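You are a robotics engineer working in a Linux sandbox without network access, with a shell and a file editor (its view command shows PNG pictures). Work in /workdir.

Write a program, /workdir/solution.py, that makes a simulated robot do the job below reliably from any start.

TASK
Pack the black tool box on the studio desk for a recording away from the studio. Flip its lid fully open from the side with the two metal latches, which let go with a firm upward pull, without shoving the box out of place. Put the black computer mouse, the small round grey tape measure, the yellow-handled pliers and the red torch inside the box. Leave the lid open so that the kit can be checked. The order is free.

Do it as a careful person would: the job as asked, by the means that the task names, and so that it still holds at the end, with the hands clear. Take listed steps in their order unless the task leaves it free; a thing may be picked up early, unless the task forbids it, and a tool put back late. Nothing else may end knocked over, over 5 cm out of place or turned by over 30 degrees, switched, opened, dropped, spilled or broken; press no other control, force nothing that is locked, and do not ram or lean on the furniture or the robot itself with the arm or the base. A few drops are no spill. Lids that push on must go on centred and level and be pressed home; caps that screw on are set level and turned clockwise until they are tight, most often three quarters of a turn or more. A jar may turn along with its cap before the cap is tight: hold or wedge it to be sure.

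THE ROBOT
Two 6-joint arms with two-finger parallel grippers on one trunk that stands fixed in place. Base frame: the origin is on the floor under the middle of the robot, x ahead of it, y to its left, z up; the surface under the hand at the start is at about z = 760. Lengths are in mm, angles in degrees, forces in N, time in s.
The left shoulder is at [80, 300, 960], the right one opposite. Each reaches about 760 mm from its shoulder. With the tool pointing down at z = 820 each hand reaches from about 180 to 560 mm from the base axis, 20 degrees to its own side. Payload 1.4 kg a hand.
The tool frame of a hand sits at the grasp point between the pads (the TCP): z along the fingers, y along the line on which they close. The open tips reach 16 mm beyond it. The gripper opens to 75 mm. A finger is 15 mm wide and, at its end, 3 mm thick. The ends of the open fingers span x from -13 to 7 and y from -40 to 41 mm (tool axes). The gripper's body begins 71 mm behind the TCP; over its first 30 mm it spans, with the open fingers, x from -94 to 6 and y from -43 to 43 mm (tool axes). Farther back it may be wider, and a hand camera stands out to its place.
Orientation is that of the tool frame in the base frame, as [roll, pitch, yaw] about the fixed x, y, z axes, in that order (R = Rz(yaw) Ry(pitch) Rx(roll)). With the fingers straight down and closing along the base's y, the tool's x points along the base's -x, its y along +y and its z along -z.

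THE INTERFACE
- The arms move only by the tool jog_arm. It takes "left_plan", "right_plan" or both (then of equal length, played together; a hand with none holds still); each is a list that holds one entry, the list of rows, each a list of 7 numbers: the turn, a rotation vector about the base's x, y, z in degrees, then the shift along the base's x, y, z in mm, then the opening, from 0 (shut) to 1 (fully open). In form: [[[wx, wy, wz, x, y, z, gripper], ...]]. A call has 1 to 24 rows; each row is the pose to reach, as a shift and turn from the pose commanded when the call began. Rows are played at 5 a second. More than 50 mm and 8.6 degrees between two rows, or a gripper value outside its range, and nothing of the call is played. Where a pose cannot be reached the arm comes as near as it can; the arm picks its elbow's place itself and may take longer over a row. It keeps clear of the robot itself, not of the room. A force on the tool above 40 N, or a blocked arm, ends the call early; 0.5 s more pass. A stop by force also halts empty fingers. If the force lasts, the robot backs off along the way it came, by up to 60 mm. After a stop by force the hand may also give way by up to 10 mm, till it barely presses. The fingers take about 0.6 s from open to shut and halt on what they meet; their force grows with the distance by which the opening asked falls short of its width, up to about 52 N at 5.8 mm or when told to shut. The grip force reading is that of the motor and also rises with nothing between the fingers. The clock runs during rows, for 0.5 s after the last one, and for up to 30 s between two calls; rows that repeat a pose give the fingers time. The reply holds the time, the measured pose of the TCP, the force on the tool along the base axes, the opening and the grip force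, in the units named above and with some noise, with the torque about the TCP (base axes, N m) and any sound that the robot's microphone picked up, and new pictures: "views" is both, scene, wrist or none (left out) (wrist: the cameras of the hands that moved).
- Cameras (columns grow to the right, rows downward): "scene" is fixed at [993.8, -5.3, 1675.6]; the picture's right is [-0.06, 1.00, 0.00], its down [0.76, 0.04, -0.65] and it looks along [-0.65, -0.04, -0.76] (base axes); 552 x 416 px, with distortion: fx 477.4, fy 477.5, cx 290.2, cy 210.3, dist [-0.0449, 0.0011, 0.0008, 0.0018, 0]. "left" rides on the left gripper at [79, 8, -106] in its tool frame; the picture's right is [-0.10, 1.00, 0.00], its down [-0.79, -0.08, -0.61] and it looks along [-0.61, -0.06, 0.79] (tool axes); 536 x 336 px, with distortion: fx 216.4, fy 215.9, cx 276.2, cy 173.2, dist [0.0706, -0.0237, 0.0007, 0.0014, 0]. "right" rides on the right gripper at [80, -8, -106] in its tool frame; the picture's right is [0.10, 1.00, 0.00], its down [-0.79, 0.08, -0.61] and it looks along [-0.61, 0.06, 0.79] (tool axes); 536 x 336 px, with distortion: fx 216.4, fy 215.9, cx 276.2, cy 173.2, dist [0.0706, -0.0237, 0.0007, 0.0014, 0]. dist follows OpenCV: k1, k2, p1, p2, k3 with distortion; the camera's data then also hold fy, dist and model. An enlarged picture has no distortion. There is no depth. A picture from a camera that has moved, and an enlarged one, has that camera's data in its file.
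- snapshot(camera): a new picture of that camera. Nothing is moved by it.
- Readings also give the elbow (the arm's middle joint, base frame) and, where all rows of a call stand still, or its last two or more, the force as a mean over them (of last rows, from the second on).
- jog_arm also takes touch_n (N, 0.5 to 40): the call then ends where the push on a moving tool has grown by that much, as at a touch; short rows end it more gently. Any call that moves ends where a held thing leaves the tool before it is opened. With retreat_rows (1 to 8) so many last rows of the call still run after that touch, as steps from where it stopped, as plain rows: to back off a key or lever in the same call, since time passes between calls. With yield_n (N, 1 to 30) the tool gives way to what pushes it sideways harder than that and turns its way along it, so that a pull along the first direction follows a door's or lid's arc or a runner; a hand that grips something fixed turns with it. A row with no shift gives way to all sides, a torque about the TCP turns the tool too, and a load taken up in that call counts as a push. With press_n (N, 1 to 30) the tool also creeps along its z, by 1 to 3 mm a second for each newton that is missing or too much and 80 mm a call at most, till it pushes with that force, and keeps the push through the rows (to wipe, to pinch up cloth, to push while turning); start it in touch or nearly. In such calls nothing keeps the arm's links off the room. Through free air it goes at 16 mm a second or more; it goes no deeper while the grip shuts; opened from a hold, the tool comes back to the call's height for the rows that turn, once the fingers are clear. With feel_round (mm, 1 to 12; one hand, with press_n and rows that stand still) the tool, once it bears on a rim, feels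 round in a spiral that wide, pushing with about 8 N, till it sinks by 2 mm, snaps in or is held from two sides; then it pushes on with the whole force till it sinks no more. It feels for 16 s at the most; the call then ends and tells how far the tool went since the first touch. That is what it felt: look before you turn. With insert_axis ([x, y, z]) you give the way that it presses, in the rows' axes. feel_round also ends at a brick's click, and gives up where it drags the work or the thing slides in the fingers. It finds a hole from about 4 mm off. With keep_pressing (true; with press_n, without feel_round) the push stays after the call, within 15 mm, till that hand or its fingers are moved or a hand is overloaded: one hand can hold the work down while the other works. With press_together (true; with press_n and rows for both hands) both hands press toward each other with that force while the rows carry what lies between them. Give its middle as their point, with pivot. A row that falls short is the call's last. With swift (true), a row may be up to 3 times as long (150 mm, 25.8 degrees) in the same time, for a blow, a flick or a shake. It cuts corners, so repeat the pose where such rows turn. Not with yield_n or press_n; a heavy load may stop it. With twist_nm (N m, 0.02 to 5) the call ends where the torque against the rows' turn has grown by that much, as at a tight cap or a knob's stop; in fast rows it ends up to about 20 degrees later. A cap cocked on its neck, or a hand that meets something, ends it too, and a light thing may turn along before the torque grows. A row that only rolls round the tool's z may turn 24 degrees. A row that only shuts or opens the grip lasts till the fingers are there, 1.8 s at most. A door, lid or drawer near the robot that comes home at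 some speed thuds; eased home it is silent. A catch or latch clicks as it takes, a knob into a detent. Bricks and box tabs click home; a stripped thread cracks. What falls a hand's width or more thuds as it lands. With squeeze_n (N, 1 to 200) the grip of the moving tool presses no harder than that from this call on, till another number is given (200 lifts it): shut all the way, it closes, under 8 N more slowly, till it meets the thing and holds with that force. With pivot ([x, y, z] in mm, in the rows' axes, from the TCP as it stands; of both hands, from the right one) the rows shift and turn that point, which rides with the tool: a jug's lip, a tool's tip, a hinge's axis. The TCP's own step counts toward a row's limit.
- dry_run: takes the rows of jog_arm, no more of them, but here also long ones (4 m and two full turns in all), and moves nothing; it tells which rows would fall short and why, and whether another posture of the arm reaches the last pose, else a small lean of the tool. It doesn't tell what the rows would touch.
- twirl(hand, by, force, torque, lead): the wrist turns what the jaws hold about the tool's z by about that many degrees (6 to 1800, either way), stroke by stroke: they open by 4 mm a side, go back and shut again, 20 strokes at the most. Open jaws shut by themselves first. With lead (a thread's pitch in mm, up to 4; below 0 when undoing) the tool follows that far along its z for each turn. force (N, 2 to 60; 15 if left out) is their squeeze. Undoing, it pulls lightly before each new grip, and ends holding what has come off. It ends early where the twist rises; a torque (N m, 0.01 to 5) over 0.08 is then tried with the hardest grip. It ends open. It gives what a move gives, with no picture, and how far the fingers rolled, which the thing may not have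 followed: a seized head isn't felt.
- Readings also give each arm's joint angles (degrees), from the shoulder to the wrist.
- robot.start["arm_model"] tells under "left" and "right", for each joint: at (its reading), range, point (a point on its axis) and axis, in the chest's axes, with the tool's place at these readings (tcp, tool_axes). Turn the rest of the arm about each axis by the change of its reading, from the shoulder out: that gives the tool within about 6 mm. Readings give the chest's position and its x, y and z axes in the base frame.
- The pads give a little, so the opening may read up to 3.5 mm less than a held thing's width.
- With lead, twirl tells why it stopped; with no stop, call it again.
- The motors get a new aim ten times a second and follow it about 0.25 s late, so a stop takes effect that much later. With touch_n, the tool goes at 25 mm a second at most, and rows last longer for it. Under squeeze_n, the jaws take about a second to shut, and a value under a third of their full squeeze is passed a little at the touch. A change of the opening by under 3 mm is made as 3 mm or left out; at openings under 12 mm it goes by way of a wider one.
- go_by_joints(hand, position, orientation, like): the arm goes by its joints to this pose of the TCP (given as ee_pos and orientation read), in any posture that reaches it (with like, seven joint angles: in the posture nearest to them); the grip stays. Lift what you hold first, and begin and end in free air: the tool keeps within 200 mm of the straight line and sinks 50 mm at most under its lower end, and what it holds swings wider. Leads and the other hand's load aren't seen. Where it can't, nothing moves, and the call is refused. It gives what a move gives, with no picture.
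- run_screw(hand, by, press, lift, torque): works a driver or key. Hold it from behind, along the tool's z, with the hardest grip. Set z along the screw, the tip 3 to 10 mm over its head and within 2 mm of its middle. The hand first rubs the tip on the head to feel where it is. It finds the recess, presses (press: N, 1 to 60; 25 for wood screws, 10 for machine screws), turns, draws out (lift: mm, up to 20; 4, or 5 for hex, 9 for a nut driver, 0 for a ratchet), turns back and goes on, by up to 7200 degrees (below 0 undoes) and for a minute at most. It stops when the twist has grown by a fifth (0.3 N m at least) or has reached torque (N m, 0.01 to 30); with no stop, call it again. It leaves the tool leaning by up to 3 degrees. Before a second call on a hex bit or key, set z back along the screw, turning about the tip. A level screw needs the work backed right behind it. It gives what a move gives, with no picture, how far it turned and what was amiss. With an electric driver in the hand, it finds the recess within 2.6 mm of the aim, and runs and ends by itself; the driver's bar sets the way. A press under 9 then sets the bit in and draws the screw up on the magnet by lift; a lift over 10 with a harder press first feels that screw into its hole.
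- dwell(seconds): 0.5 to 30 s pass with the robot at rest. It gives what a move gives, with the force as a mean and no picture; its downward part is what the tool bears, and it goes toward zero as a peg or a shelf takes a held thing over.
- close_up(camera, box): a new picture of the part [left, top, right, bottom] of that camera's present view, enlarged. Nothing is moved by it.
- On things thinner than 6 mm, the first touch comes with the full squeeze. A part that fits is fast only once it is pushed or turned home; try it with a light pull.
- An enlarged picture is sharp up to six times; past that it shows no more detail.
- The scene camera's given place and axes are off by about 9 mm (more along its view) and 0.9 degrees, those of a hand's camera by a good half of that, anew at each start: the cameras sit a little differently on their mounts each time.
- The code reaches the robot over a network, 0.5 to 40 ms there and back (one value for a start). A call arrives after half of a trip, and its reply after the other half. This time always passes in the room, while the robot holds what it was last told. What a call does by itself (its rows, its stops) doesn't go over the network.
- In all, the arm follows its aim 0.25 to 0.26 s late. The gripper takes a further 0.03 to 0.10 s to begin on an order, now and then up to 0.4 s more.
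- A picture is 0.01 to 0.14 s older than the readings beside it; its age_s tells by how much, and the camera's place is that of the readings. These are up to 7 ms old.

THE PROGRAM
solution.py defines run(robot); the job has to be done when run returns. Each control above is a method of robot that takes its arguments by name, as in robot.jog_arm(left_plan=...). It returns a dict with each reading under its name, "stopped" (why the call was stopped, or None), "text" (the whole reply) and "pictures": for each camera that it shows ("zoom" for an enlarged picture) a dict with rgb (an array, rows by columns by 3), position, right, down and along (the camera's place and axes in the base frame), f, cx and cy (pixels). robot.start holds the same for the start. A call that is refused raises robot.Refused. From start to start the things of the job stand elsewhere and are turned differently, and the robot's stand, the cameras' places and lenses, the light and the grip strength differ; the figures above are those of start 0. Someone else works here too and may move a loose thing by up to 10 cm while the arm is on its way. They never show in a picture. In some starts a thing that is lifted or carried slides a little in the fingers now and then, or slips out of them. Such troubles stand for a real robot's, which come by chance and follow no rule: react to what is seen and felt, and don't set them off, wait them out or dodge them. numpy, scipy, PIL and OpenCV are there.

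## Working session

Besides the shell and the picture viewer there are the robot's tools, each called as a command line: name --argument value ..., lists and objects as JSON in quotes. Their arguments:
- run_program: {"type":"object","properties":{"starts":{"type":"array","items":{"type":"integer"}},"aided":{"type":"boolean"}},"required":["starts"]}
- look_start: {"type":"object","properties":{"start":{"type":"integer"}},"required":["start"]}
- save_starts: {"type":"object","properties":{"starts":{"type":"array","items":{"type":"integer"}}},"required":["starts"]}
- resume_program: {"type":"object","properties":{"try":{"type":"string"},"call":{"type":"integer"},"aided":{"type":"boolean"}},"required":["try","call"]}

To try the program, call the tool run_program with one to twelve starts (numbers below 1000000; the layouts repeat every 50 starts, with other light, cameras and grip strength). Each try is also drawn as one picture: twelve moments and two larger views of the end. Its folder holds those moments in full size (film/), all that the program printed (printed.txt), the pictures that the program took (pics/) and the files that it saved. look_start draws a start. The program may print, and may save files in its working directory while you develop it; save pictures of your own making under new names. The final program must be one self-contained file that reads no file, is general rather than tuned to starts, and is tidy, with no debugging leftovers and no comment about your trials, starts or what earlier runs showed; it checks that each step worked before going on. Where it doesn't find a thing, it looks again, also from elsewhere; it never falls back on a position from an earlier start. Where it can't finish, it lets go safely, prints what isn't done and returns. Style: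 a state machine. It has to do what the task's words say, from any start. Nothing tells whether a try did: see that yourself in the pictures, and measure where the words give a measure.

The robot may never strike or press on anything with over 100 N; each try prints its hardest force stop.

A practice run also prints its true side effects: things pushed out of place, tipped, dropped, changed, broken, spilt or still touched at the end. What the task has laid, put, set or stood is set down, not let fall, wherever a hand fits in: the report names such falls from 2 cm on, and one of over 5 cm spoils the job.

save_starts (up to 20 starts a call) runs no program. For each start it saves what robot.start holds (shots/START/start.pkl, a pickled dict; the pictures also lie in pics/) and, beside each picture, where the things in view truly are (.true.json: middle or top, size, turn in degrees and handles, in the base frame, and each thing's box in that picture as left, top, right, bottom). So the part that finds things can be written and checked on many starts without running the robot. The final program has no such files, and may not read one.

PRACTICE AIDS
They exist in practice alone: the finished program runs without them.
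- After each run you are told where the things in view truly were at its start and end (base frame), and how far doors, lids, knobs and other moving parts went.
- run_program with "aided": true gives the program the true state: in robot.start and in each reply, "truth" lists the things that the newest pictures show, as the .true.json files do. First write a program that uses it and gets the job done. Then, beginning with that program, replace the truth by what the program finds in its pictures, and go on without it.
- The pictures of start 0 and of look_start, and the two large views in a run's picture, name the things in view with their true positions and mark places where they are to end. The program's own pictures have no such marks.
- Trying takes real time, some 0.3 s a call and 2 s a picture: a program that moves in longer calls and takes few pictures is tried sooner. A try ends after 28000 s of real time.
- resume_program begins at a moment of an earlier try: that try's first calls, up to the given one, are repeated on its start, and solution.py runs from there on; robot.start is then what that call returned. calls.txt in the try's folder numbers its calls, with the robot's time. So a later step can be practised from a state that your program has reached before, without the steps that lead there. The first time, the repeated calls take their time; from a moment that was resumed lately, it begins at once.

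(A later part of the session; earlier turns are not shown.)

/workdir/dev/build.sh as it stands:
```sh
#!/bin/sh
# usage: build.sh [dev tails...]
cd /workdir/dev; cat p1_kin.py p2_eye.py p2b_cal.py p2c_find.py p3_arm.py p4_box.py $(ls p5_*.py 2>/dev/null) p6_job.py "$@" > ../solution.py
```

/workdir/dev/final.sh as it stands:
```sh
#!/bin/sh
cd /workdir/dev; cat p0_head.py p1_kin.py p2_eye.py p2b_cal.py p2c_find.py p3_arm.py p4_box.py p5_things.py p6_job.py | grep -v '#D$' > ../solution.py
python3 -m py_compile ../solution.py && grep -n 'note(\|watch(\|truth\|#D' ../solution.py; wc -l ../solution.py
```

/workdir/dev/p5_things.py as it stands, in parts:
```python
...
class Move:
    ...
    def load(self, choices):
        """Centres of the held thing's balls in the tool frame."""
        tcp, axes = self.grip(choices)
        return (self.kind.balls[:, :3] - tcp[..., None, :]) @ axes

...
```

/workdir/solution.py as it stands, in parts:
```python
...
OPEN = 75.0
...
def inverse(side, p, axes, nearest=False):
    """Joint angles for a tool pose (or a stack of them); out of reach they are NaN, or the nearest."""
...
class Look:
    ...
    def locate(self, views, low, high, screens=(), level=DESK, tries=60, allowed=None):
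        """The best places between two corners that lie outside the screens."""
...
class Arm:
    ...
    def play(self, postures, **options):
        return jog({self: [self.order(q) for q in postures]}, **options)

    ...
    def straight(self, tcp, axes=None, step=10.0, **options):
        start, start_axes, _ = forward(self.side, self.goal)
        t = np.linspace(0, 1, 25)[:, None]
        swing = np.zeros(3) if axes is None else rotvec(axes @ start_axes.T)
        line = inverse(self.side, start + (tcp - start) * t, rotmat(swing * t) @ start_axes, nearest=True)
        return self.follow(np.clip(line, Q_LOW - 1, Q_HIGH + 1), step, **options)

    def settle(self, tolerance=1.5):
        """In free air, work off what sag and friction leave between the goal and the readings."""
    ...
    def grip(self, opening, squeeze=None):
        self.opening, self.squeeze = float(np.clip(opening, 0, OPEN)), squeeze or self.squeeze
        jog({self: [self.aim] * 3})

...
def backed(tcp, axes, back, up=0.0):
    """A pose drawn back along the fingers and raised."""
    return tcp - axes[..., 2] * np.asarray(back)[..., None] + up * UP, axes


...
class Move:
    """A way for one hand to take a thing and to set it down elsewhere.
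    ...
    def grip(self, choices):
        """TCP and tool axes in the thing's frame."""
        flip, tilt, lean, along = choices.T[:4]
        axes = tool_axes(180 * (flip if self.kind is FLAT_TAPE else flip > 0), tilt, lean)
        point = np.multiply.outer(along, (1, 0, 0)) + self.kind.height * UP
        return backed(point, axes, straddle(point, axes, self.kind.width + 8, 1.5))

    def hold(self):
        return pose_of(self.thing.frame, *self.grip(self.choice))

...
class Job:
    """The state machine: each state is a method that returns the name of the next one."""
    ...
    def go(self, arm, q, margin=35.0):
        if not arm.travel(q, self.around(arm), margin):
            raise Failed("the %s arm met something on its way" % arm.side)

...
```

```bash
cd /workdir/dev; cat > x14.py <<'EOF'


def state_of(job, arm):
    t = job.robot.T['pliers']; return '%4.1f z%3d t%2d' % (arm.width, t['foot_top_z'][0] - 760, t['tilt'])
def trial(job, tilt, vertical=False, first=False):
    thing = job.thing = job.things[0]; arm = job.arms['right']; thing.tries = 9
    move = job.move = Move(thing, 'right', []); move.choice = np.array([-1, tilt, 0, -2, 60.])
    arm.opening, arm.weight = OPEN, 0.0
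    if first: job.go(arm, inverse(arm.side, *backed(*move.hold(), 60)))
    arm.straight(*backed(*move.hold(), 45), step=25); arm.settle()
    look, views = thing.kind.look, [arm.look()]
    place, score = look.locate(views, thing.place[:2] - 60, thing.place[:2] + 60, tries=10)[0]
    if score < 0.3: print('lost', score); raise SystemExit
    thing.place = place
    arm.straight(*backed(*move.hold(), 20), step=15); arm.settle()
    arm.straight(*move.hold(), step=8)
    arm.weight = -3; arm.play([arm.goal] * 2)
    arm.opening, arm.squeeze = 0.0, 45; arm.play([arm.goal] * 7); out = [state_of(job, arm)]
    arm.weight = 2.0; arm.straight(*(backed(*move.hold(), 0, 80) if vertical else backed(*move.hold(), 80)), step=10); out.append(state_of(job, arm))
    if arm.width > 30: arm.reply = job.robot.dwell(seconds=2); out.append(state_of(job, arm))
    print('T', tilt, vertical, ' | '.join(out))
    if arm.width > 30: arm.straight(*backed(*move.hold(), 0, -1), step=15)
    arm.weight = 0.0; arm.grip(OPEN); arm.straight(*backed(*move.hold(), 45), step=25)
def experiment(job):
    trial(job, 5, first=True)
    for a in ((5,), (5,), (5,), (35,), (35,), (35,), (35, True), (35, True), (45,), (45,), (5,), (5,)): trial(job, *a)
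    raise SystemExit
Job.experiment = experiment
BEGIN = 'experiment'
EOF
./build.sh state.py tail_log.py x14.py; python3 -m py_compile ../solution.py
```

```text
(no output)
```

resume_program --try "050_start4" --call 48 --aided true

```text
start 4: the program ran to its end; ended at 321 s after 147 calls; force stops 1, the hardest at 40 N; side effects: pliers was dropped, not set down; pliers was let fall 5 cm into its place; picture: runs/057_start4/film.png
truly, at the start (base frame, mm): tool box lid middle [445.0, 45.0, 927.0], turned to -0.0 degrees (shut 0.0, open 105.0); computer mouse middle [438.0, -287.0, 779.0], turned -99.0 degrees; tool box middle [446.0, 45.0, 821.0], turned -93.0 degrees; tape measure middle [261.0, 66.0, 793.0], turned -42.0 degrees; pliers middle [421.0, -385.0, 768.0], turned -14.0 degrees; torch middle [260.0, -228.0, 782.0], turned 77.0 degrees; notepad middle [380.0, 430.0, 764.0], turned -90.0 degrees; water bottle middle [590.0, 390.0, 866.0], turned -90.0 degrees; lid middle [590.0, 390.0, 970.0], turned -90.0 degrees; tumbler middle [490.0, -510.0, 806.0], turned -90.0 degrees; controller play key middle [670.0, -318.0, 794.0], slid to -0.0 (shut 0.0, open 3.0); controller record key middle [670.0, -284.0, 794.0], slid to -0.0 (shut 0.0, open 3.0); controller stop key middle [670.0, -352.0, 794.0], slid to -0.0 (shut 0.0, open 3.0); controller arm key middle [670.0, -250.0, 794.0], slid to -0.0 (shut 0.0, open 3.0); controller undo key middle [670.0, -386.0, 794.0], slid to -0.0 (shut 0.0, open 3.0); controller bounce key middle [670.0, -420.0, 794.0], slid to -0.0 (shut 0.0, open 3.0)
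truly, at the end (base frame, mm): tool box lid middle [445.0, 45.0, 927.0], turned to -0.0 degrees (shut 0.0, open 105.0); computer mouse middle [438.0, -287.0, 779.0], turned -99.0 degrees; tool box middle [446.0, 45.0, 821.0], turned -93.0 degrees; tape measure middle [261.0, 66.0, 793.0], turned -42.0 degrees; pliers middle [400.0, -385.0, 768.0], turned -18.0 degrees; torch middle [260.0, -228.0, 782.0], turned 77.0 degrees; tumbler middle [490.0, -510.0, 806.0], turned -90.0 degrees; mug middle [520.0, -630.0, 807.0], turned -30.0 degrees; controller undo key middle [670.0, -386.0, 794.0], slid to -0.0 (shut 0.0, open 3.0); controller bounce key middle [670.0, -420.0, 794.0], slid to -0.0 (shut 0.0, open 3.0); controller stop key middle [670.0, -352.0, 794.0], slid to -0.0 (shut 0.0, open 3.0); controller play key middle [670.0, -318.0, 794.0], slid to -0.0 (shut 0.0, open 3.0); controller record key middle [670.0, -284.0, 794.0], slid to -0.0 (shut 0.0, open 3.0); controller arm key middle [670.0, -250.0, 794.0], slid to -0.0 (shut 0.0, open 3.0); transport controller middle [710.0, -370.0, 775.0], turned -90.0 degrees; lid middle [590.0, 390.0, 970.0], turned -90.0 degrees
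truly, parts that move: tool box lid turns from 0 (shut) to 105 (open) degrees: -0 at the start, -0 to -0 on the way, -0 at the end; controller play key slides from 0 (shut) to 3 (open) mm: -0 at the start, -0 to -0 on the way, -0 at the end; controller record key slides from 0 (shut) to 3 (open) mm: -0 at the start, -0 to -0 on the way, -0 at the end; controller stop key slides from 0 (shut) to 3 (open) mm: -0 at the start, -0 to -0 on the way, -0 at the end; controller arm key slides from 0 (shut) to 3 (open) mm: -0 at the start, -0 to -0 on the way, -0 at the end; controller undo key slides from 0 (shut) to 3 (open) mm: -0 at the start, -0 to -0 on the way, -0 at the end; controller bounce key slides from 0 (shut) to 3 (open) mm: -0 at the start, -0 to -0 on the way, -0 at the end; controller level fader slides from 0 (shut) to 70 (open) mm: 35 at the start, 35 to 35 on the way, 35 at the end
== 48 experiment t 86
  call 56 STOP row 8 (right hand): the held thing left the tool
T 5 False 50.4 z -1 t 1 |  3.1 z -2 t 1
T 5 False 48.5 z -2 t 1 | 48.5 z 77 t 1 | 48.5 z 77 t 1
T 5 False 48.7 z -1 t 1 | 48.7 z 77 t 1 | 48.7 z 77 t 1
T 5 False 48.5 z -2 t 1 | 48.5 z 76 t 1 | 48.5 z 77 t 1
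T 35 False 47.9 z -2 t 1 | 47.9 z 61 t 1 | 47.9 z 61 t 1
  call 102 STOP row 10 (right hand): the force on the tool passed its limit at 40 N
  call 115 STOP row 5 (right hand): the held thing left the tool
T 35 False 49.4 z -1 t 1 |  0.0 z -2 t 1
T 35 False 47.7 z -2 t 1 | 47.7 z 62 t 1 | 47.7 z 62 t 1
T 35 True 49.4 z -2 t 1 | 49.4 z 75 t 1 | 49.4 z 76 t 1
T 35 True 47.9 z -2 t 1 | 47.9 z 75 t 1 | 47.9 z 75 t 1
T 45 False 47.2 z -2 t 1 | 47.2 z 53 t 1 | 47.2 z 53 t 1
T 45 False 49.6 z -2 t 1 | 49.6 z 52 t 1 | 49.6 z 52 t 1
T 5 False 48.9 z -2 t 1 | 48.9 z 77 t 1 | 48.9 z 77 t 1
  call 193 STOP row 10 (right hand): the held thing left the tool
T 5 False 48.5 z -2 t 1 |  0.0 z -2 t 1
```

```bash
cd /workdir/dev; python3 - <<'EOF'
import pickle,numpy as np
np.set_printoptions(precision=1,suppress=True,linewidth=200)
s,log=pickle.load(open('/workdir/runs/057_start4/log.pkl','rb'))
for i,(n,kw,r) in enumerate(log):
    c=i+49
    if 96<=c<=108:
        p=kw.get('right_plan')
        print(c,n,len(p[0]) if p else '', np.array(p[0][-1]) if p else '', r.get('right_ee_pos'), r.get('right_orientation'), r.get('right_force'), r.get('right_joint angles'), (r.get('stopped') or '')[:60])
EOF
```

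```text
96 jog_arm 4 [  0.    0.2   0.6  23.3  -3.9 -22.5   1. ] [402.9, -379.1, 795.4] [176.6, 35.9, 167.1] [-2.8, 0.6, 1.9] [-14.9, 15.7, 0.0, 140.0, -11.5, 85.4, -1.7] 
97 jog_arm 5 [  0.    0.   -0.2  11.3  -1.5 -16.8   1. ] [414.1, -380.8, 780.1] [176.7, 36.0, 167.3] [-4.8, 1.1, 4.6] [-14.7, 20.7, 0.0, 138.0, -14.6, 85.5, -1.6] 
98 jog_arm 2 [  0.6   2.5  -0.  -10.9   2.7  -8.4   1. ] [413.6, -381.3, 779.6] [176.8, 35.8, 167.3] [-3.5, 0.1, 7.5] [-14.8, 20.8, 0.0, 137.9, -14.4, 85.6, -1.7] 
99 jog_arm 7 [0. 0. 0. 0. 0. 0. 0.] [414.1, -381.5, 779.5] [176.9, 35.8, 167.3] [-4.3, 0.5, 7.0] [-14.7, 20.9, 0.0, 137.8, -14.4, 85.8, -1.6] 
100 jog_arm 15 [ -1.   -3.9   0.  -31.7   3.6  81.1   0. ] [370.9, -373.2, 843.7] [176.7, 36.0, 167.3] [2.0, -0.6, -3.5] [-15.5, -0.2, 0.0, 143.3, 1.0, 85.0, -2.3] 
101 dwell   [370.7, -373.4, 843.6] [176.7, 36.0, 167.3] [2.7, -0.5, -2.3] [-15.5, -0.2, 0.0, 143.3, 1.0, 85.0, -2.3] 
102 jog_arm 10 [ -0.2  -0.2  -0.5  49.5  -9.1 -68.    0. ] [411.0, -382.7, 780.4] [177.0, 35.9, 167.1] [0.9, -0.5, -0.8] [-15.0, 20.2, 0.0, 138.6, -14.7, 85.8, -1.7] stopped in row 10 (right hand): the force on the tool passed
103 jog_arm 3 [0. 0. 0. 0. 0. 0. 1.] [410.7, -384.0, 780.6] [177.4, 35.9, 167.1] [-1.8, 0.1, 0.5] [-15.0, 20.2, 0.0, 138.6, -14.6, 86.1, -1.7] 
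104 jog_arm 3 [  0.3  -0.3   0.4 -23.6   6.2  36.3   1. ] [389.8, -377.1, 814.4] [176.8, 36.0, 167.1] [3.4, -0.5, -0.7] [-15.2, 9.4, 0.0, 141.9, -7.2, 85.5, -1.8] 
105 jog_arm 1 [ 0.  0. -0. -0. -0. -0.  1.] [388.9, -377.0, 814.5] [176.8, 36.0, 167.0] [3.3, -1.0, -2.1] [-15.2, 9.2, 0.0, 142.1, -7.1, 85.5, -1.8] 
106 jog_arm 1 [-0.1 -0.2  0.2  0.3 -0.4  1.4  1. ] [388.2, -376.4, 815.8] [176.5, 36.2, 167.1] [2.7, -0.5, -2.8] [-15.2, 8.7, 0.0, 142.4, -7.1, 85.2, -1.9] 
107 jog_arm 1 [-0.5  0.4 -0.4  1.9 -2.6 -1.6  1. ] [387.6, -377.7, 815.5] [177.1, 36.1, 167.3] [-2.9, 0.2, -0.2] [-15.2, 8.8, 0.0, 142.3, -7.0, 85.6, -2.1] 
108 jog_arm 1 [ 0.9 -0.3 -0.1  1.8  2.3  0.8  1. ] [389.2, -376.3, 816.4] [176.4, 36.2, 167.1] [-1.6, -0.3, 0.4] [-15.2, 8.8, 0.0, 142.1, -6.9, 85.1, -1.9] 
```

```bash
cd /workdir/dev
echo 'VERBOSE=1; DEV_PATIENCE=10' > state.py; ./final.sh; head -30 ../solution.py
```

```text
1920 ../solution.py
"""Open the tool box and pack the mouse, the tape measure, the pliers and the torch into it.

The hand cameras calibrate the arms and find everything by its edges. `Job` is the state machine:
survey, unlatch, open_lid, then pick, put and check for each thing, and finish; `choose` selects
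the next step, `find` looks for a thing that is not where it was, and `recover` follows a failure.
Lengths are in mm, angles in degrees and forces in N, all in the robot's base frame.
"""

import copy
import functools
import itertools
import re

import cv2
import numpy as np
from scipy.spatial.transform import Rotation

DESK = 760.0
OPEN = 75.0
UP = np.array([0.0, 0.0, 1.0])
SIDES = {"left": 1.0, "right": -1.0}
RANDOM = np.random.default_rng(1)


# ---------------------------------------------------------------- geometry

def unit(v):
    v = np.asarray(v, float)
    return v / np.maximum(np.linalg.norm(v, axis=-1, keepdims=True), 1e-9)
```

run_program --starts '[52]'

```text
start 52: the program ran to its end; ended at 566 s after 254 calls; force stops 0; side effects: none; picture: runs/058_start52/film.png
truly, at the start (base frame, mm): tool box lid middle [506.0, 162.0, 927.0], turned to -0.0 degrees (shut 0.0, open 105.0); computer mouse middle [485.0, -286.0, 779.0], turned 62.0 degrees; tool box middle [507.0, 162.0, 821.0], turned -91.0 degrees; tape measure middle [346.0, 154.0, 793.0], turned 102.0 degrees; pliers middle [356.0, -344.0, 768.0], turned -103.0 degrees; torch middle [273.0, -120.0, 782.0], turned 125.0 degrees; tumbler middle [540.0, -460.0, 806.0], turned -90.0 degrees; notepad middle [430.0, 480.0, 764.0], turned -90.0 degrees; mug middle [570.0, -580.0, 807.0], turned -30.0 degrees; controller stop key middle [720.0, -302.0, 794.0], slid to -0.0 (shut 0.0, open 3.0); controller play key middle [720.0, -268.0, 794.0], slid to -0.0 (shut 0.0, open 3.0); controller undo key middle [720.0, -336.0, 794.0], slid to -0.0 (shut 0.0, open 3.0); controller record key middle [720.0, -234.0, 794.0], slid to -0.0 (shut 0.0, open 3.0); controller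 bounce key middle [720.0, -370.0, 794.0], slid to -0.0 (shut 0.0, open 3.0); water bottle middle [640.0, 440.0, 866.0], turned -90.0 degrees; lid middle [640.0, 440.0, 970.0], turned -90.0 degrees
truly, at the end (base frame, mm): tool box lid middle [673.0, 161.0, 977.0], turned to 105.0 degrees (shut 0.0, open 105.0); computer mouse middle [532.0, 166.0, 796.0], turned 159.0 degrees; tool box middle [498.0, 163.0, 821.0], turned -91.0 degrees; tape measure middle [527.0, 40.0, 797.0], turned 97.0 degrees; pliers middle [510.0, 148.0, 772.0], turned -107.0 degrees; torch middle [471.0, 188.0, 786.0], turned -95.0 degrees; notepad middle [430.0, 480.0, 764.0], turned -90.0 degrees; lid middle [640.0, 440.0, 970.0], turned -90.0 degrees; tumbler middle [540.0, -460.0, 806.0], turned -90.0 degrees; water bottle middle [640.0, 440.0, 866.0], turned -90.0 degrees; mug middle [570.0, -580.0, 807.0], turned -30.0 degrees
truly, parts that move: tool box lid turns from 0 (shut) to 105 (open) degrees: -0 at the start, -0 to 105 on the way, 105 at the end; controller stop key slides from 0 (shut) to 3 (open) mm: -0 at the start, -0 to -0 on the way, -0 at the end; controller play key slides from 0 (shut) to 3 (open) mm: -0 at the start, -0 to -0 on the way, -0 at the end; controller undo key slides from 0 (shut) to 3 (open) mm: -0 at the start, -0 to -0 on the way, -0 at the end; controller record key slides from 0 (shut) to 3 (open) mm: -0 at the start, -0 to -0 on the way, -0 at the end; controller bounce key slides from 0 (shut) to 3 (open) mm: -0 at the start, -0 to -0 on the way, -0 at the end; interface mute key slides from 0 (shut) to 3 (open) mm: -0 at the start, -0 to -0 on the way, -0 at the end; interface speaker pair key slides from 0 (shut) to 3 (open) mm: -0 at the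 start, -0 to -0 on the way, -0 at the end
The kit is in the box and the lid is open.
```

View /workdir/runs/058_start52/film.png

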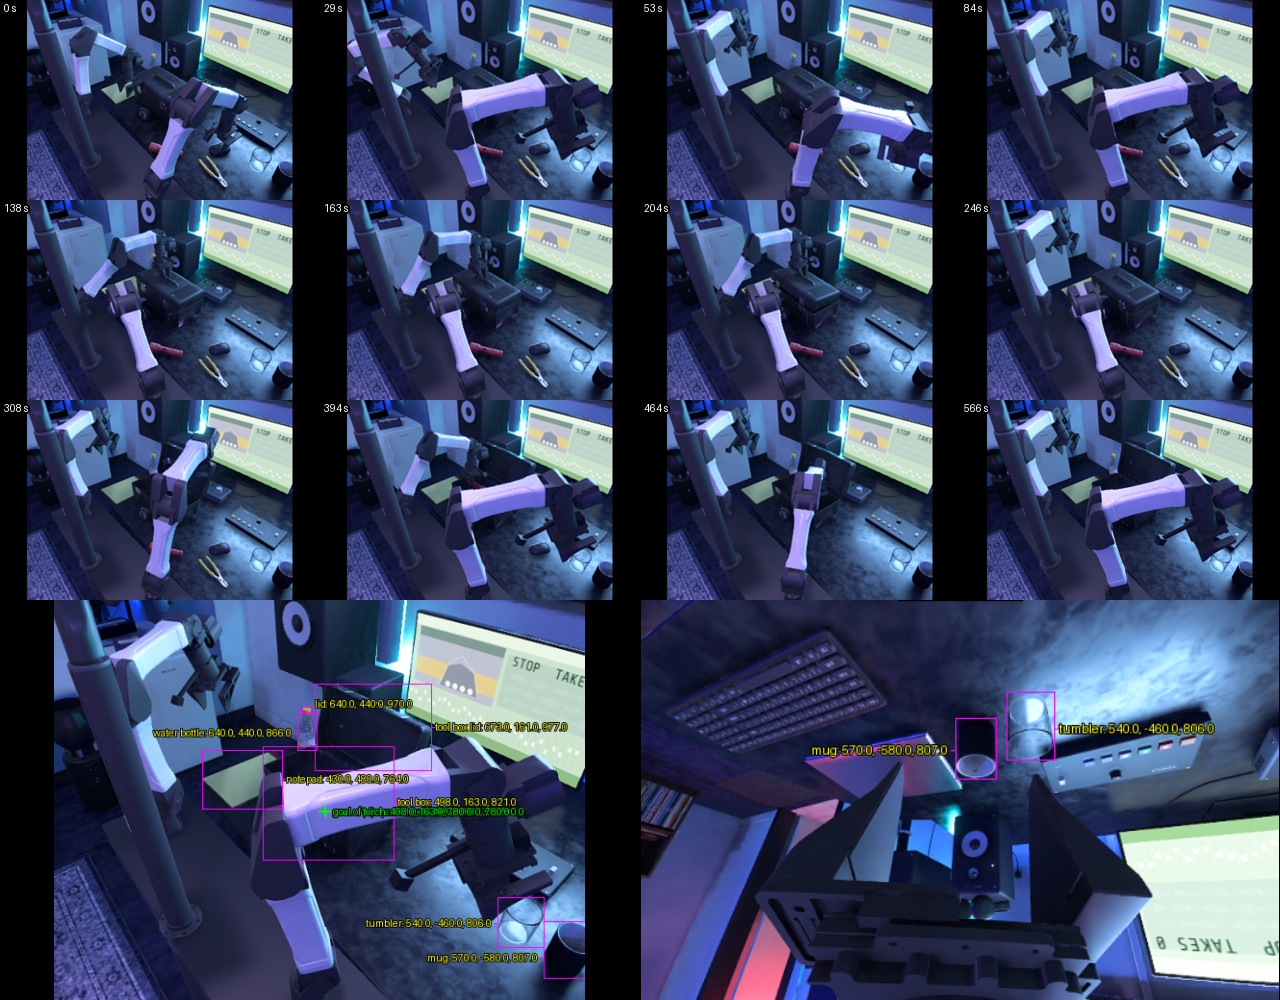

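```bash
cd /workdir; cp solution.py dev/final_058.py; cat runs/058_start52/calls.txt | awk '{print $4}' | sort | uniq -c; ls runs/058_start52 runs/058_start52/film
```

```text
    211 jog_arm
     43 snapshot
runs/058_start52:
calls.txt
film
film.png
pics
printed.txt
solution.py

runs/058_start52/film:
00_0s.png
01_29s.png
02_53s.png
03_84s.png
04_138s.png
05_163s.png
06_204s.png
07_246s.png
08_308s.png
09_394s.png
10_464s.png
11_566s.png
```

```bash
cd /workdir/dev; ./build.sh state.py tail_log.py; python3 -m py_compile ../solution.py
```

```text
(no output)
```

run_program --starts '[20]' --aided true

```text
start 20: the program ran to its end; ended at 933 s after 485 calls; force stops 7, the hardest at 40 N; side effects: none; picture: runs/059_start20/film.png
truly, at the start (base frame, mm): tool box lid middle [599.0, 170.0, 927.0], turned to -0.0 degrees (shut 0.0, open 105.0); computer mouse middle [658.0, -110.0, 779.0], turned -123.0 degrees; tool box middle [598.0, 170.0, 821.0], turned 88.0 degrees; tape measure middle [435.0, 231.0, 793.0], turned -111.0 degrees; pliers middle [454.0, -237.0, 768.0], turned -141.0 degrees; torch middle [396.0, -13.0, 782.0], turned -87.0 degrees; tumbler middle [640.0, -360.0, 806.0], turned -90.0 degrees; mug middle [670.0, -480.0, 807.0], turned -30.0 degrees; notepad middle [530.0, 580.0, 764.0], turned -90.0 degrees; water bottle middle [740.0, 540.0, 866.0], turned -90.0 degrees; lid middle [740.0, 540.0, 970.0], turned -90.0 degrees; controller bounce key middle [820.0, -270.0, 794.0], slid to -0.0 (shut 0.0, open 3.0); controller undo key middle [820.0, -236.0, 794.0], slid to -0.0 (shut 0.0, open 3.0); controller stop key middle [820.0, -202.0, 794.0], slid to -0.0 (shut 0.0, open 3.0)
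truly, at the end (base frame, mm): tool box lid middle [579.0, 181.0, 927.0], turned to -0.0 degrees (shut 0.0, open 105.0); computer mouse middle [658.0, -110.0, 779.0], turned -123.0 degrees; tool box middle [578.0, 181.0, 822.0], turned 89.0 degrees; tape measure middle [359.0, -152.0, 793.0], turned 122.0 degrees; pliers middle [454.0, -237.0, 768.0], turned -141.0 degrees; torch middle [396.0, -13.0, 782.0], turned -87.0 degrees; notepad middle [530.0, 580.0, 764.0], turned -90.0 degrees
truly, parts that move: tool box lid turns from 0 (shut) to 105 (open) degrees: -0 at the start, -0 to 2.8 on the way, -0 at the end; controller bounce key slides from 0 (shut) to 3 (open) mm: -0 at the start, -0 to -0 on the way, -0 at the end; controller undo key slides from 0 (shut) to 3 (open) mm: -0 at the start, -0 to -0 on the way, -0 at the end; controller stop key slides from 0 (shut) to 3 (open) mm: -0 at the start, -0 to -0 on the way, -0 at the end; controller level fader slides from 0 (shut) to 70 (open) mm: 35 at the start, 35 to 35 on the way, 35 at the end; controller play key slides from 0 (shut) to 3 (open) mm: -0 at the start, -0 to -0 on the way, -0 at the end; controller record key slides from 0 (shut) to 3 (open) mm: -0 at the start, -0 to -0 on the way, -0 at the end; controller arm key slides from 0 (shut) to 3 (open) mm: -0 at the start, -0 to -0 on the way, -0 at the end
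 N
245 blow 3 width 22.0 | lid 2.7 z 1 10 box [19.9 23.1] 0.0
  call 247 heard: click
unlatch: the hands were stopped short
== 248 recover t 494
  adrift left [-4.4 -5.3 -8.1]
  adrift right [ 0.4 -1.   5.4]
box fit [ 0.9  9.6 -1.2] 1.7 0.44 0
== 260 unlatch t 512
lift left 18 [ -0.4  -2.  -13.8 -10.3  -0.3] 18 Knock [ -4.6  13.    7.6 -95.4] 9
  call 283 left  SHORT (row 1: joint 4 at its end (1 is at the shoulder); short by 5.0 mm and 1.0 degrees)
  call 289 STOP row 3 (right hand): the force on the tool passed its limit at 40 N
290 blow 4 width 22.3 | lid 2.8 z 1 11 box [10.  8.] 1.0
  call 292 heard: click
unlatch: the hands were stopped short
== 294 recover t 582
  adrift left [-4.  -2.5 -9. ]
  adrift right [2.9 2.  7.1]
box fit [7.  3.3 0. ] 1.74 0.47 0
== 306 unlatch t 602
lift left 18 [ -0.9  -2.  -18.  -10.1  -1. ] 18 Knock [  -4.1   11.1   11.  -126.6] 9
  call 328 heard: click
329 blow 5 width 22.0 | lid 0.0 z 1 1 box [17.  1.] 0.0
  call 354 heard: click
355 blow 6 width 22.0 | lid 0.0 z 1 1 box [30.  -2.3] 1.0
  call 379 STOP row 3 (right hand): the force on the tool passed its limit at 40 N
380 blow 7 width 22.0 | lid 1.9 z 1 8 box [26.3 18.6] 1.0
  call 382 heard: click
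unlatch: the hands were stopped short
== 383 recover t 722
  adrift left [-3.9 -6.2 -6.1]
  adrift right [ 2.9 -0.5  2.9]
box fit [-1.7 16.8 -1.1] 2.55 0.43 0
== 395 unlatch t 738
lift left 18 [ -0.5  -1.8 -14.2 -11.2   0.8] 18 Knock [  -4.4   11.1   12.4 -126.7] 9
  call 419 STOP row 3 (right hand): the force on the tool passed its limit at 40 N
420 blow 8 width 22.3 | lid 2.5 z 1 10 box [13. 15.] 1.0
  call 422 heard: click
unlatch: the hands were stopped short
== 423 recover t 804
  anchor left [ -7.5  -2.2 -24.2] [-0.1  3.9 -0.6]
  adrift left [ 0.4 -0.4  9.3]
  adrift right [ 1.5 -0.3  5.1]
box fit [4.4 0.4 0.6] 1.25 0.43 0
== 435 unlatch t 820
lift left 18 [ -0.5  -3.1 -15.2  -9.7  -0.6] 18 Knock [  -3.3   10.7   11.5 -127.4] 9
  call 460 STOP row 3 (right hand): the force on the tool passed its limit at 40 N
461 blow 9 width 22.3 | lid 2.1 z 1 8 box [12.1 22. ] 1.0
  call 463 heard: click
unlatch: the hands were stopped short
== 464 recover t 884
  adrift left [-3.3 -3.8 -3.6]
  adrift right [ 2.1 -0.8  4.8]
box fit [1.5 0.6 0.7] 1.15 0.41 0
== 477 finish t 906
box fit [-3.1  3.3 -0.5] 1.76 0.44 0
== 485 done t 933
Not done: the pliers is not in the box; the torch is not in the box; the mouse is not in the box; the tape measure is not in the box; the lid is not open.
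```

```bash
cd /workdir; head -42 runs/059_start20/printed.txt | cut -c1-200; sed -n 120,237p dev/p4_box.py
```

```text
== 0 survey t 0
matches 1394 box [597.5 181.8  89.6] 0.6
brink 324.3 -2.0
pliers [ 470.4 -233.7  220.5] 0.8 [-16.4  -3.3  -1.5]
torch [399.   -7.1 274.8] 0.73 [-3.  -5.9 -1.8]
mouse [662.3 -98.  328.1] 0.47 [ -4.3 -12.   -1.1]
tape measure [433.2 240.4  72.2] 0.66 [  1.8  -9.4 176.8]
== 48 find t 85
  spot 2 False mouse [ 5.1  2.3 -7.9] 0.53 true z [ 0. 38.] tilt 0 [ -9.4 -14.3   6.8]
tape measure Staging left [  -0.7   25.3  -12.    -0.3   90.   365.9 -134.8  -72.3] -11.95 fall 0.0
tape measure Staging left [  -1.    25.3  -12.     0.    90.   363.3 -145.3  -58.3] -10.6 fall 0.0
  hover [-0.7  0.7 -3.4] 0.4 rival [  2.7  -0.9 171.5] 0.35 true z [ 0. 67.] tilt 1 [   2.6  -10.2 -179.8]
  hover [ 1.4  3.1 -2.4] 0.3 rival [  0.   -0.1 180. ] 0.3 true z [ 0. 67.] tilt 1 [   1.2  -13.3 -177.4]
  down [-0.3 -0.7 -0.7] dz 0.88 121.48
  grip 31.9 [ 0.3  2.3 -0.2]
  over 31.9 true z [ 54. 128.] tilt 11 
  set 31.9 [ 3.2 -0.3  6.2] true z [ 0. 72.] tilt 10 
  left true z [ 0. 67.] tilt 1 [  -7.8   -6.2 -179.9]
  spot 2 False tape measure [ -1.9  -3.9 360.3] 0.47 true z [ 0. 67.] tilt 1 [ -5.9  -2.3 179.8]
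== 93 unlatch t 212
lift left 18 [ -0.8  -2.9 -17.1 -10.3   0.2] 18 Knock [  -1.9   10.4   11.3 -127.4] 9
  call 136 STOP row 2 (right hand): the force on the tool passed its limit at 40 N
137 blow 0 width 22.0 | lid -0.0 z 1 1 box [ 9.9 13.1] 1.0
unlatch: the hands were stopped short
== 140 recover t 300
  adrift left [-4.7 -3.7 -0.2]
  adrift right [ 3.6 -1.4  3.6]
box fit [-0.5  6.9  1.1] 0.52 0.44 0
== 152 unlatch t 317
lift left 18 [ -0.5  -3.8 -14.2 -10.4   0.4] 18 Knock [  -1.6   10.2   11.2 -119.6] 9
  call 176 STOP row 3 (right hand): the force on the tool passed its limit at 40 N
177 blow 1 width 22.3 | lid 2.3 z 1 9 box [10. 19.] 0.0
  call 179 heard: click
unlatch: the hands were stopped short
== 180 recover t 381
  anchor left [ -2.4  -2.4 -20.6] [ 0.4  2.5 -0.7]
  adrift left [-4.  -0.4  8.4]
  adrift right [1.9 0.1 7.7]
box fit [11.7 -2.3 -1. ] 1.04 0.43 0
== 193 unlatch t 402
lift left 18 [ -0.7  -0.5 -16.7 -12.4  -0.1] 18 Knock [  -4.9   10.2   11.9 -129.1] 9
  call 218 heard: click
            solids = self.solids + self.box.body() + self.box.lid(angle)
            values.append(room_and_gap(self.side, self.posture(angle, back, choices), hand, solids, 18) + (back > 0) * 6)
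        _, tilt, first_lean, last_lean, along = (choices - (0, 0, self.lean, self.lean, 0)).T
        strain = (tilt / 25) ** 2 + (first_lean / 18) ** 2 + (last_lean / 22) ** 2 + (along / 15) ** 2
        torque = self.load * abs(wrist_levers(self.side, self.posture(0, 0, choices), UP)).max(-1)
        strain += 15 * np.maximum(torque - 1.1, 0) ** 2
        return np.min(values, 0) - strain - ((choices[:, 2] - choices[:, 3]) / 30) ** 2


class Push:
    """A way for the shut fingers of the other hand to get under the raised lid and push it over."""

    LOW, HIGH = (-60, -140, -60, -60, -35, -20, -180), (60, 140, 60, 60, 20, 40, 180)
    LAST = 88.0

    def __init__(self, box, side, wedge, solids, holder):
        self.box, self.side, self.wedge, self.solids, self.holder = box, side, wedge, solids, holder
        self.first = wedge / 2
        self.choice, self.value = search(self.score, self.LOW, self.HIGH, 4000, 7)

    def poses(self, angle, back=0.0, choices=None):
        choices = self.choice if choices is None else choices
        share = ((np.asarray(angle) - self.first) / (self.LAST - self.first))[..., None]
        along, heading, rise = np.moveaxis(choices[..., 0:6:2] * (1 - share) + choices[..., 1:6:2] * share, -1, 0)
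        depth = np.interp(angle, (30, 75), (0, 46)) + 0 * along
        tip = pose_of(self.box.lid_frame(angle), np.stack([along, 0 * along - 68 + depth / 5, 124 + depth], -1))[0]
        axes = tool_axes(self.box.place[2] + 90 + heading, 90 + rise) @ about(2, choices[..., 6])
        return tip - axes[..., 2] * (16 + back), axes

    def posture(self, angle, back=0.0, choices=None):
        return inverse(self.side, *self.poses(angle, back, choices))

    def score(self, choices):
        hand, box, values = hand_balls(0), self.box, []
        fixed = self.solids + box.body()
        for back in (0, 35, 70):
            solids = fixed + self.holder + box.lid(self.wedge) + (box.lid(0) if back == 70 else [])
            values.append(room_and_gap(self.side, self.posture(self.first, back, choices), hand, solids))
        values.append(room_and_gap(self.side, self.posture(self.wedge, 0, choices), hand, fixed + self.holder))
        for angle in np.linspace(self.wedge, self.LAST, 6):
            q = self.posture(angle, 0, choices)
            values.append(room_and_gap(self.side, q, hand[18:], fixed + box.lid(angle)) + 8)
            if angle > 55:
                values.append(room_and_gap(self.side, q, hand[:18], box.skirt(angle)) + 8)
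        return np.min(values, 0) - 0.04 * abs(choices[:, 2:4]).sum(1) - 0.01 * abs(choices[:, :2]).sum(1)


class Blow:
    """A brisk stroke of the shut fingers that jerks the latches open while the other hand has the carry bar.

    The box is lighter than the latches' hold, so a steady pull alone mostly lifts it whole.
    Each level holds the rows of the hand on the bar and those of the striking one, from mild to hard,
    as shifts in mm toward the hinge and upward.
    """

    def __init__(self, box, side, solids):
        self.box, self.side, self.solids = box, side, solids
        self.choice, self.value = search(self.score, self.LOW, self.HIGH, 5000, 8)

    def posture(self, shift, choices=None, height=None):
        """The posture with the fingertips shifted from the touch, when the box hangs by `height`."""
        origin, axes = self.box.frame
        frame = origin + (self.HANG if height is None else height) * UP, axes
        q = inverse(self.side, *pose_of(frame, *self.touch(self.choice if choices is None else choices)))
        return swung(self.side, q, axes[:, 1:] @ shift)

    def score(self, choices):
        hand, way = hand_balls(0), [self.posture(shift, choices) for shift in ((0, 0), self.START, *self.PASSES)]
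        values = [room_and_gap(self.side, q, hand[18:], self.box.solids(), 15) for q in way[:2]]
        values += [room_and_gap(self.side, q, hand, self.solids, 15) for q in way]
        rate = np.nan_to_num(np.linalg.norm(way[1] - way[0], axis=-1)) / np.linalg.norm(self.START)
        levers = wrist_levers(self.side, way[0], self.box.frame[1][:, 1:] @ unit(self.START))
        give = 1000 * (levers ** 2 / Arm.STIFFNESS[3:]).sum(-1)
        return np.min(values, 0) - self.strain(choices) - 5 * give - 10 * np.maximum(rate - 0.3, 0)


class Flick(Blow):
    """Upward, under the lip between the two latches, with the box hanging just over the desk."""

    LOW, HIGH = (-20, -75, -15, -180), (20, 75, 30, 180)
    HANG, LEAN, TUG, START, CLEAR = 36.0, 0.0, (15, 90), (-2, -52), (-42, -20)
    PASSES = (18, 95), (-42, 75), CLEAR
    LEVELS = tuple((tugs, [(18, 93), (-42, 75)]) for tugs in ([(0, -20), (0, -36)], [(-25, -75), (0, -20)], [(-48, -135), (0, 0)])) + (
        ([(48, 12), (-25, -115), (0, 0)], [(20, -66), (55, 75), (-30, 95)]),)
    TIP = np.array([(x + t * widen, s * (3 + 6 * t), 16 - 30 * t)
                    for x, widen in ((-8, -18), (-1, -8), (6, 2)) for s in (-1, 1) for t in np.linspace(0, 1.2, 37)])

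    def hook(self, choices):
        """Tool axes, the spot of the fingertips that meets the lip, and how steeply they slope off it there."""
        axes = tool_axes(90 + choices[..., 1], 90 - choices[..., 2]) @ about(2, choices[..., 3])
        x, y, z = np.moveaxis(self.TIP @ np.swapaxes(axes, -1, -2), -1, 0)
        depth = y.max(-1, keepdims=True) - y
        low, top, high = ((z - 8 * np.maximum(depth - d, 0)).max(-1) for d in (2.5, 4.5, 5.5))
        return axes, np.stack([x[..., ::37].mean(-1), y.max(-1), top], -1), np.degrees(np.arctan2(high - low, 3))

    def touch(self, choices):
        axes, spot, _ = self.hook(choices)
        return np.multiply.outer(choices[..., 0], (1, 0, 0)) + (0, -103, 126) - spot, axes

    def strain(self, choices):
        return (choices[:, 0] / 8) ** 2 + 0.4 * np.maximum(self.hook(choices)[2] - 15, 0)


class Knock(Blow):
    """Level, on the wall under the hinge: for latches that face away, out of the arms' reach."""

    LOW, HIGH = (-120, -60, -10, -180), (120, 60, 60, 180)
    HANG, LEAN, TUG, START, CLEAR = 0.0, -8.0, (90, 80), (75, 0), (75, 0)
    PASSES = ((-50, 0),)
    LEVELS = (([(48, 62), (-25, 0)], [(-72, 4), (70, 0)]),
              ([(40, -65), (105, 65), (-28, 0)], [(88, 0), (-58, 12), (30, 0)]))

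    def touch(self, choices):
        axes = tool_axes(choices[..., 1] - 90, 90 - choices[..., 2]) @ about(2, choices[..., 3])
        return np.multiply.outer(choices[..., 0], (1, 0, 0)) + (0, 104, 118) - 16 * axes[..., 2], axes

    def strain(self, choices):
        return 6 + (choices[:, 0] / 30) ** 2 + (choices[:, 1] / 25) ** 2 + ((choices[:, 2] - 10) / 15) ** 2
```

```bash
cd /workdir; sed -n 42,62p runs/059_start20/printed.txt | cut -c1-200; cat dev/t74.py; cd dev; python3 t74.py 059_start20 170 183
```

```text
  call 218 heard: click
219 blow 2 width 22.3 | lid 0.0 z 1 1 box [20.9  5.4] 0.0
  call 244 STOP row 3 (right hand): the force on the tool passed its limit at 40 N
245 blow 3 width 22.0 | lid 2.7 z 1 10 box [19.9 23.1] 0.0
  call 247 heard: click
unlatch: the hands were stopped short
== 248 recover t 494
  adrift left [-4.4 -5.3 -8.1]
  adrift right [ 0.4 -1.   5.4]
box fit [ 0.9  9.6 -1.2] 1.7 0.44 0
== 260 unlatch t 512
lift left 18 [ -0.4  -2.  -13.8 -10.3  -0.3] 18 Knock [ -4.6  13.    7.6 -95.4] 9
  call 283 left  SHORT (row 1: joint 4 at its end (1 is at the shoulder); short by 5.0 mm and 1.0 degrees)
  call 289 STOP row 3 (right hand): the force on the tool passed its limit at 40 N
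290 blow 4 width 22.3 | lid 2.8 z 1 11 box [10.  8.] 1.0
  call 292 heard: click
unlatch: the hands were stopped short
== 294 recover t 582
  adrift left [-4.  -2.5 -9. ]
  adrift right [2.9 2.  7.1]
box fit [7.  3.3 0. ] 1.74 0.47 0
import pickle,sys,numpy as np
np.set_printoptions(precision=1,suppress=True,linewidth=200)
st,log=pickle.load(open('../runs/%s/log.pkl'%sys.argv[1],'rb')); base=pickle.load(open('../runs/%s/ckpt.pkl'%sys.argv[1],'rb'))[0][0]
name=sys.argv[4] if len(sys.argv)>4 else 'pliers'
for c in range(int(sys.argv[2]),int(sys.argv[3])):
    n,kw,r=log[c-1-base]
    if n!='jog_arm': print(c,n,kw); continue
    s='right' if 'right_plan' in kw else 'left'
    T=[(t['centre'],t['yaw'],t['tilt'],t['foot_top_z']) for t in r.get('truth',[]) if t['name']==name]
    print(c,s,kw.get('squeeze_n'), len(kw[s+'_plan'][0]), np.array(kw[s+'_plan'][0][-1]), *[r.get(s+k) for k in ('_ee_pos','_orientation','_force','_gripper_width','_grasp_force')], *T)
170 left 200 3 [-0.7 -0.2 -0.7  1.1 -0.2  2.4  0.7] [604.2, 180.2, 968.1] [-163.5, -5.1, -87.8] [-5.3, 1.8, 0.4] 50.2 0.1 ([454.0, -237.0, 768.0], -141.0, 1, [758.0, 777.0])
171 left 200 3 [  1.    2.4   0.   -5.1   2.6 -14.2   0.4] [601.8, 179.4, 964.1] [-164.5, -4.9, -87.9] [-6.4, -0.1, 0.2] 28.2 0.1 ([454.0, -237.0, 768.0], -141.0, 1, [758.0, 777.0])
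172 left 2 5 [  1.4   3.3  -0.   -7.5   3.6 -18.3   0. ] [602.8, 179.9, 962.4] [-164.5, -4.8, -87.9] [-5.6, 0.9, 4.2] 22.6 2.2 ([454.0, -237.0, 768.0], -141.0, 1, [758.0, 777.0])
173 left 200 3 [0. 0. 0. 0. 0. 0. 0.] [603.3, 179.7, 962.8] [-164.5, -4.8, -87.9] [-1.0, -0.3, 5.2] 22.3 54.0 ([454.0, -237.0, 768.0], -141.0, 1, [758.0, 777.0])
174 right None 2 [-0.6  0.4 -0.5 20.  -0.1  1.5  0. ] [418.4, 173.3, 875.5] [-111.9, -35.6, -62.5] [-3.7, -8.7, 3.8] 0.0 41.9 ([454.0, -237.0, 768.0], -141.0, 1, [758.0, 777.0])
175 right None 1 [ 0.5 -0.1 -0.9  0.6 -0.2  0.   0. ] [419.5, 175.1, 875.4] [-111.7, -35.3, -63.1] [-2.2, -5.5, 2.0] 0.0 41.4 ([454.0, -237.0, 768.0], -141.0, 1, [758.0, 777.0])
176 right None 4 [ 0.7 -0.3  0.3 -2.9  1.8  9.4  0. ] [469.1, 182.2, 871.2] [-104.6, -29.9, -71.1] [3.6, 6.2, -4.6] 0.0 0.0 ([454.0, -237.0, 768.0], -141.0, 1, [758.0, 777.0])
177 snapshot {'camera': 'scene'}
178 right None 5 [ -7.    3.5   4.5 -51.8  -6.3   7.5   0. ] [421.2, 175.1, 880.7] [-110.8, -34.6, -63.5] [5.1, 7.5, -4.5] 0.0 0.0 ([454.0, -237.0, 768.0], -141.0, 1, [758.0, 777.0])
179 left 200 24 [-1.2  0.7  0.1 29.  -3.5 -2.1  0. ] [583.7, 182.8, 962.1] [-168.2, -3.7, -87.8] [-8.6, 1.8, 2.5] 22.3 53.6 ([454.0, -237.0, 768.0], -141.0, 1, [758.0, 777.0])
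180 left 200 3 [0. 0. 0. 0. 0. 0. 0.] [583.7, 182.8, 962.1] [-168.2, -3.7, -87.8] [-9.1, 0.7, 4.1] 22.3 53.5 ([454.0, -237.0, 768.0], -141.0, 1, [758.0, 777.0])
181 left 200 3 [  1.5   2.9  -0.3 -21.1   4.3   7.6   0.5] [588.4, 181.9, 964.2] [-166.6, -4.1, -88.0] [8.0, 0.3, 4.4] 35.0 0.2 ([454.0, -237.0, 768.0], -141.0, 1, [758.0, 777.0])
182 left 200 10 [-1.5 -7.9 -0.1 16.4 -1.6 44.9  0.5] [597.1, 180.4, 992.3] [-162.2, -4.7, -89.2] [7.0, -0.7, 0.2] 35.3 0.2 ([454.0, -237.0, 768.0], -141.0, 1, [758.0, 777.0])
```

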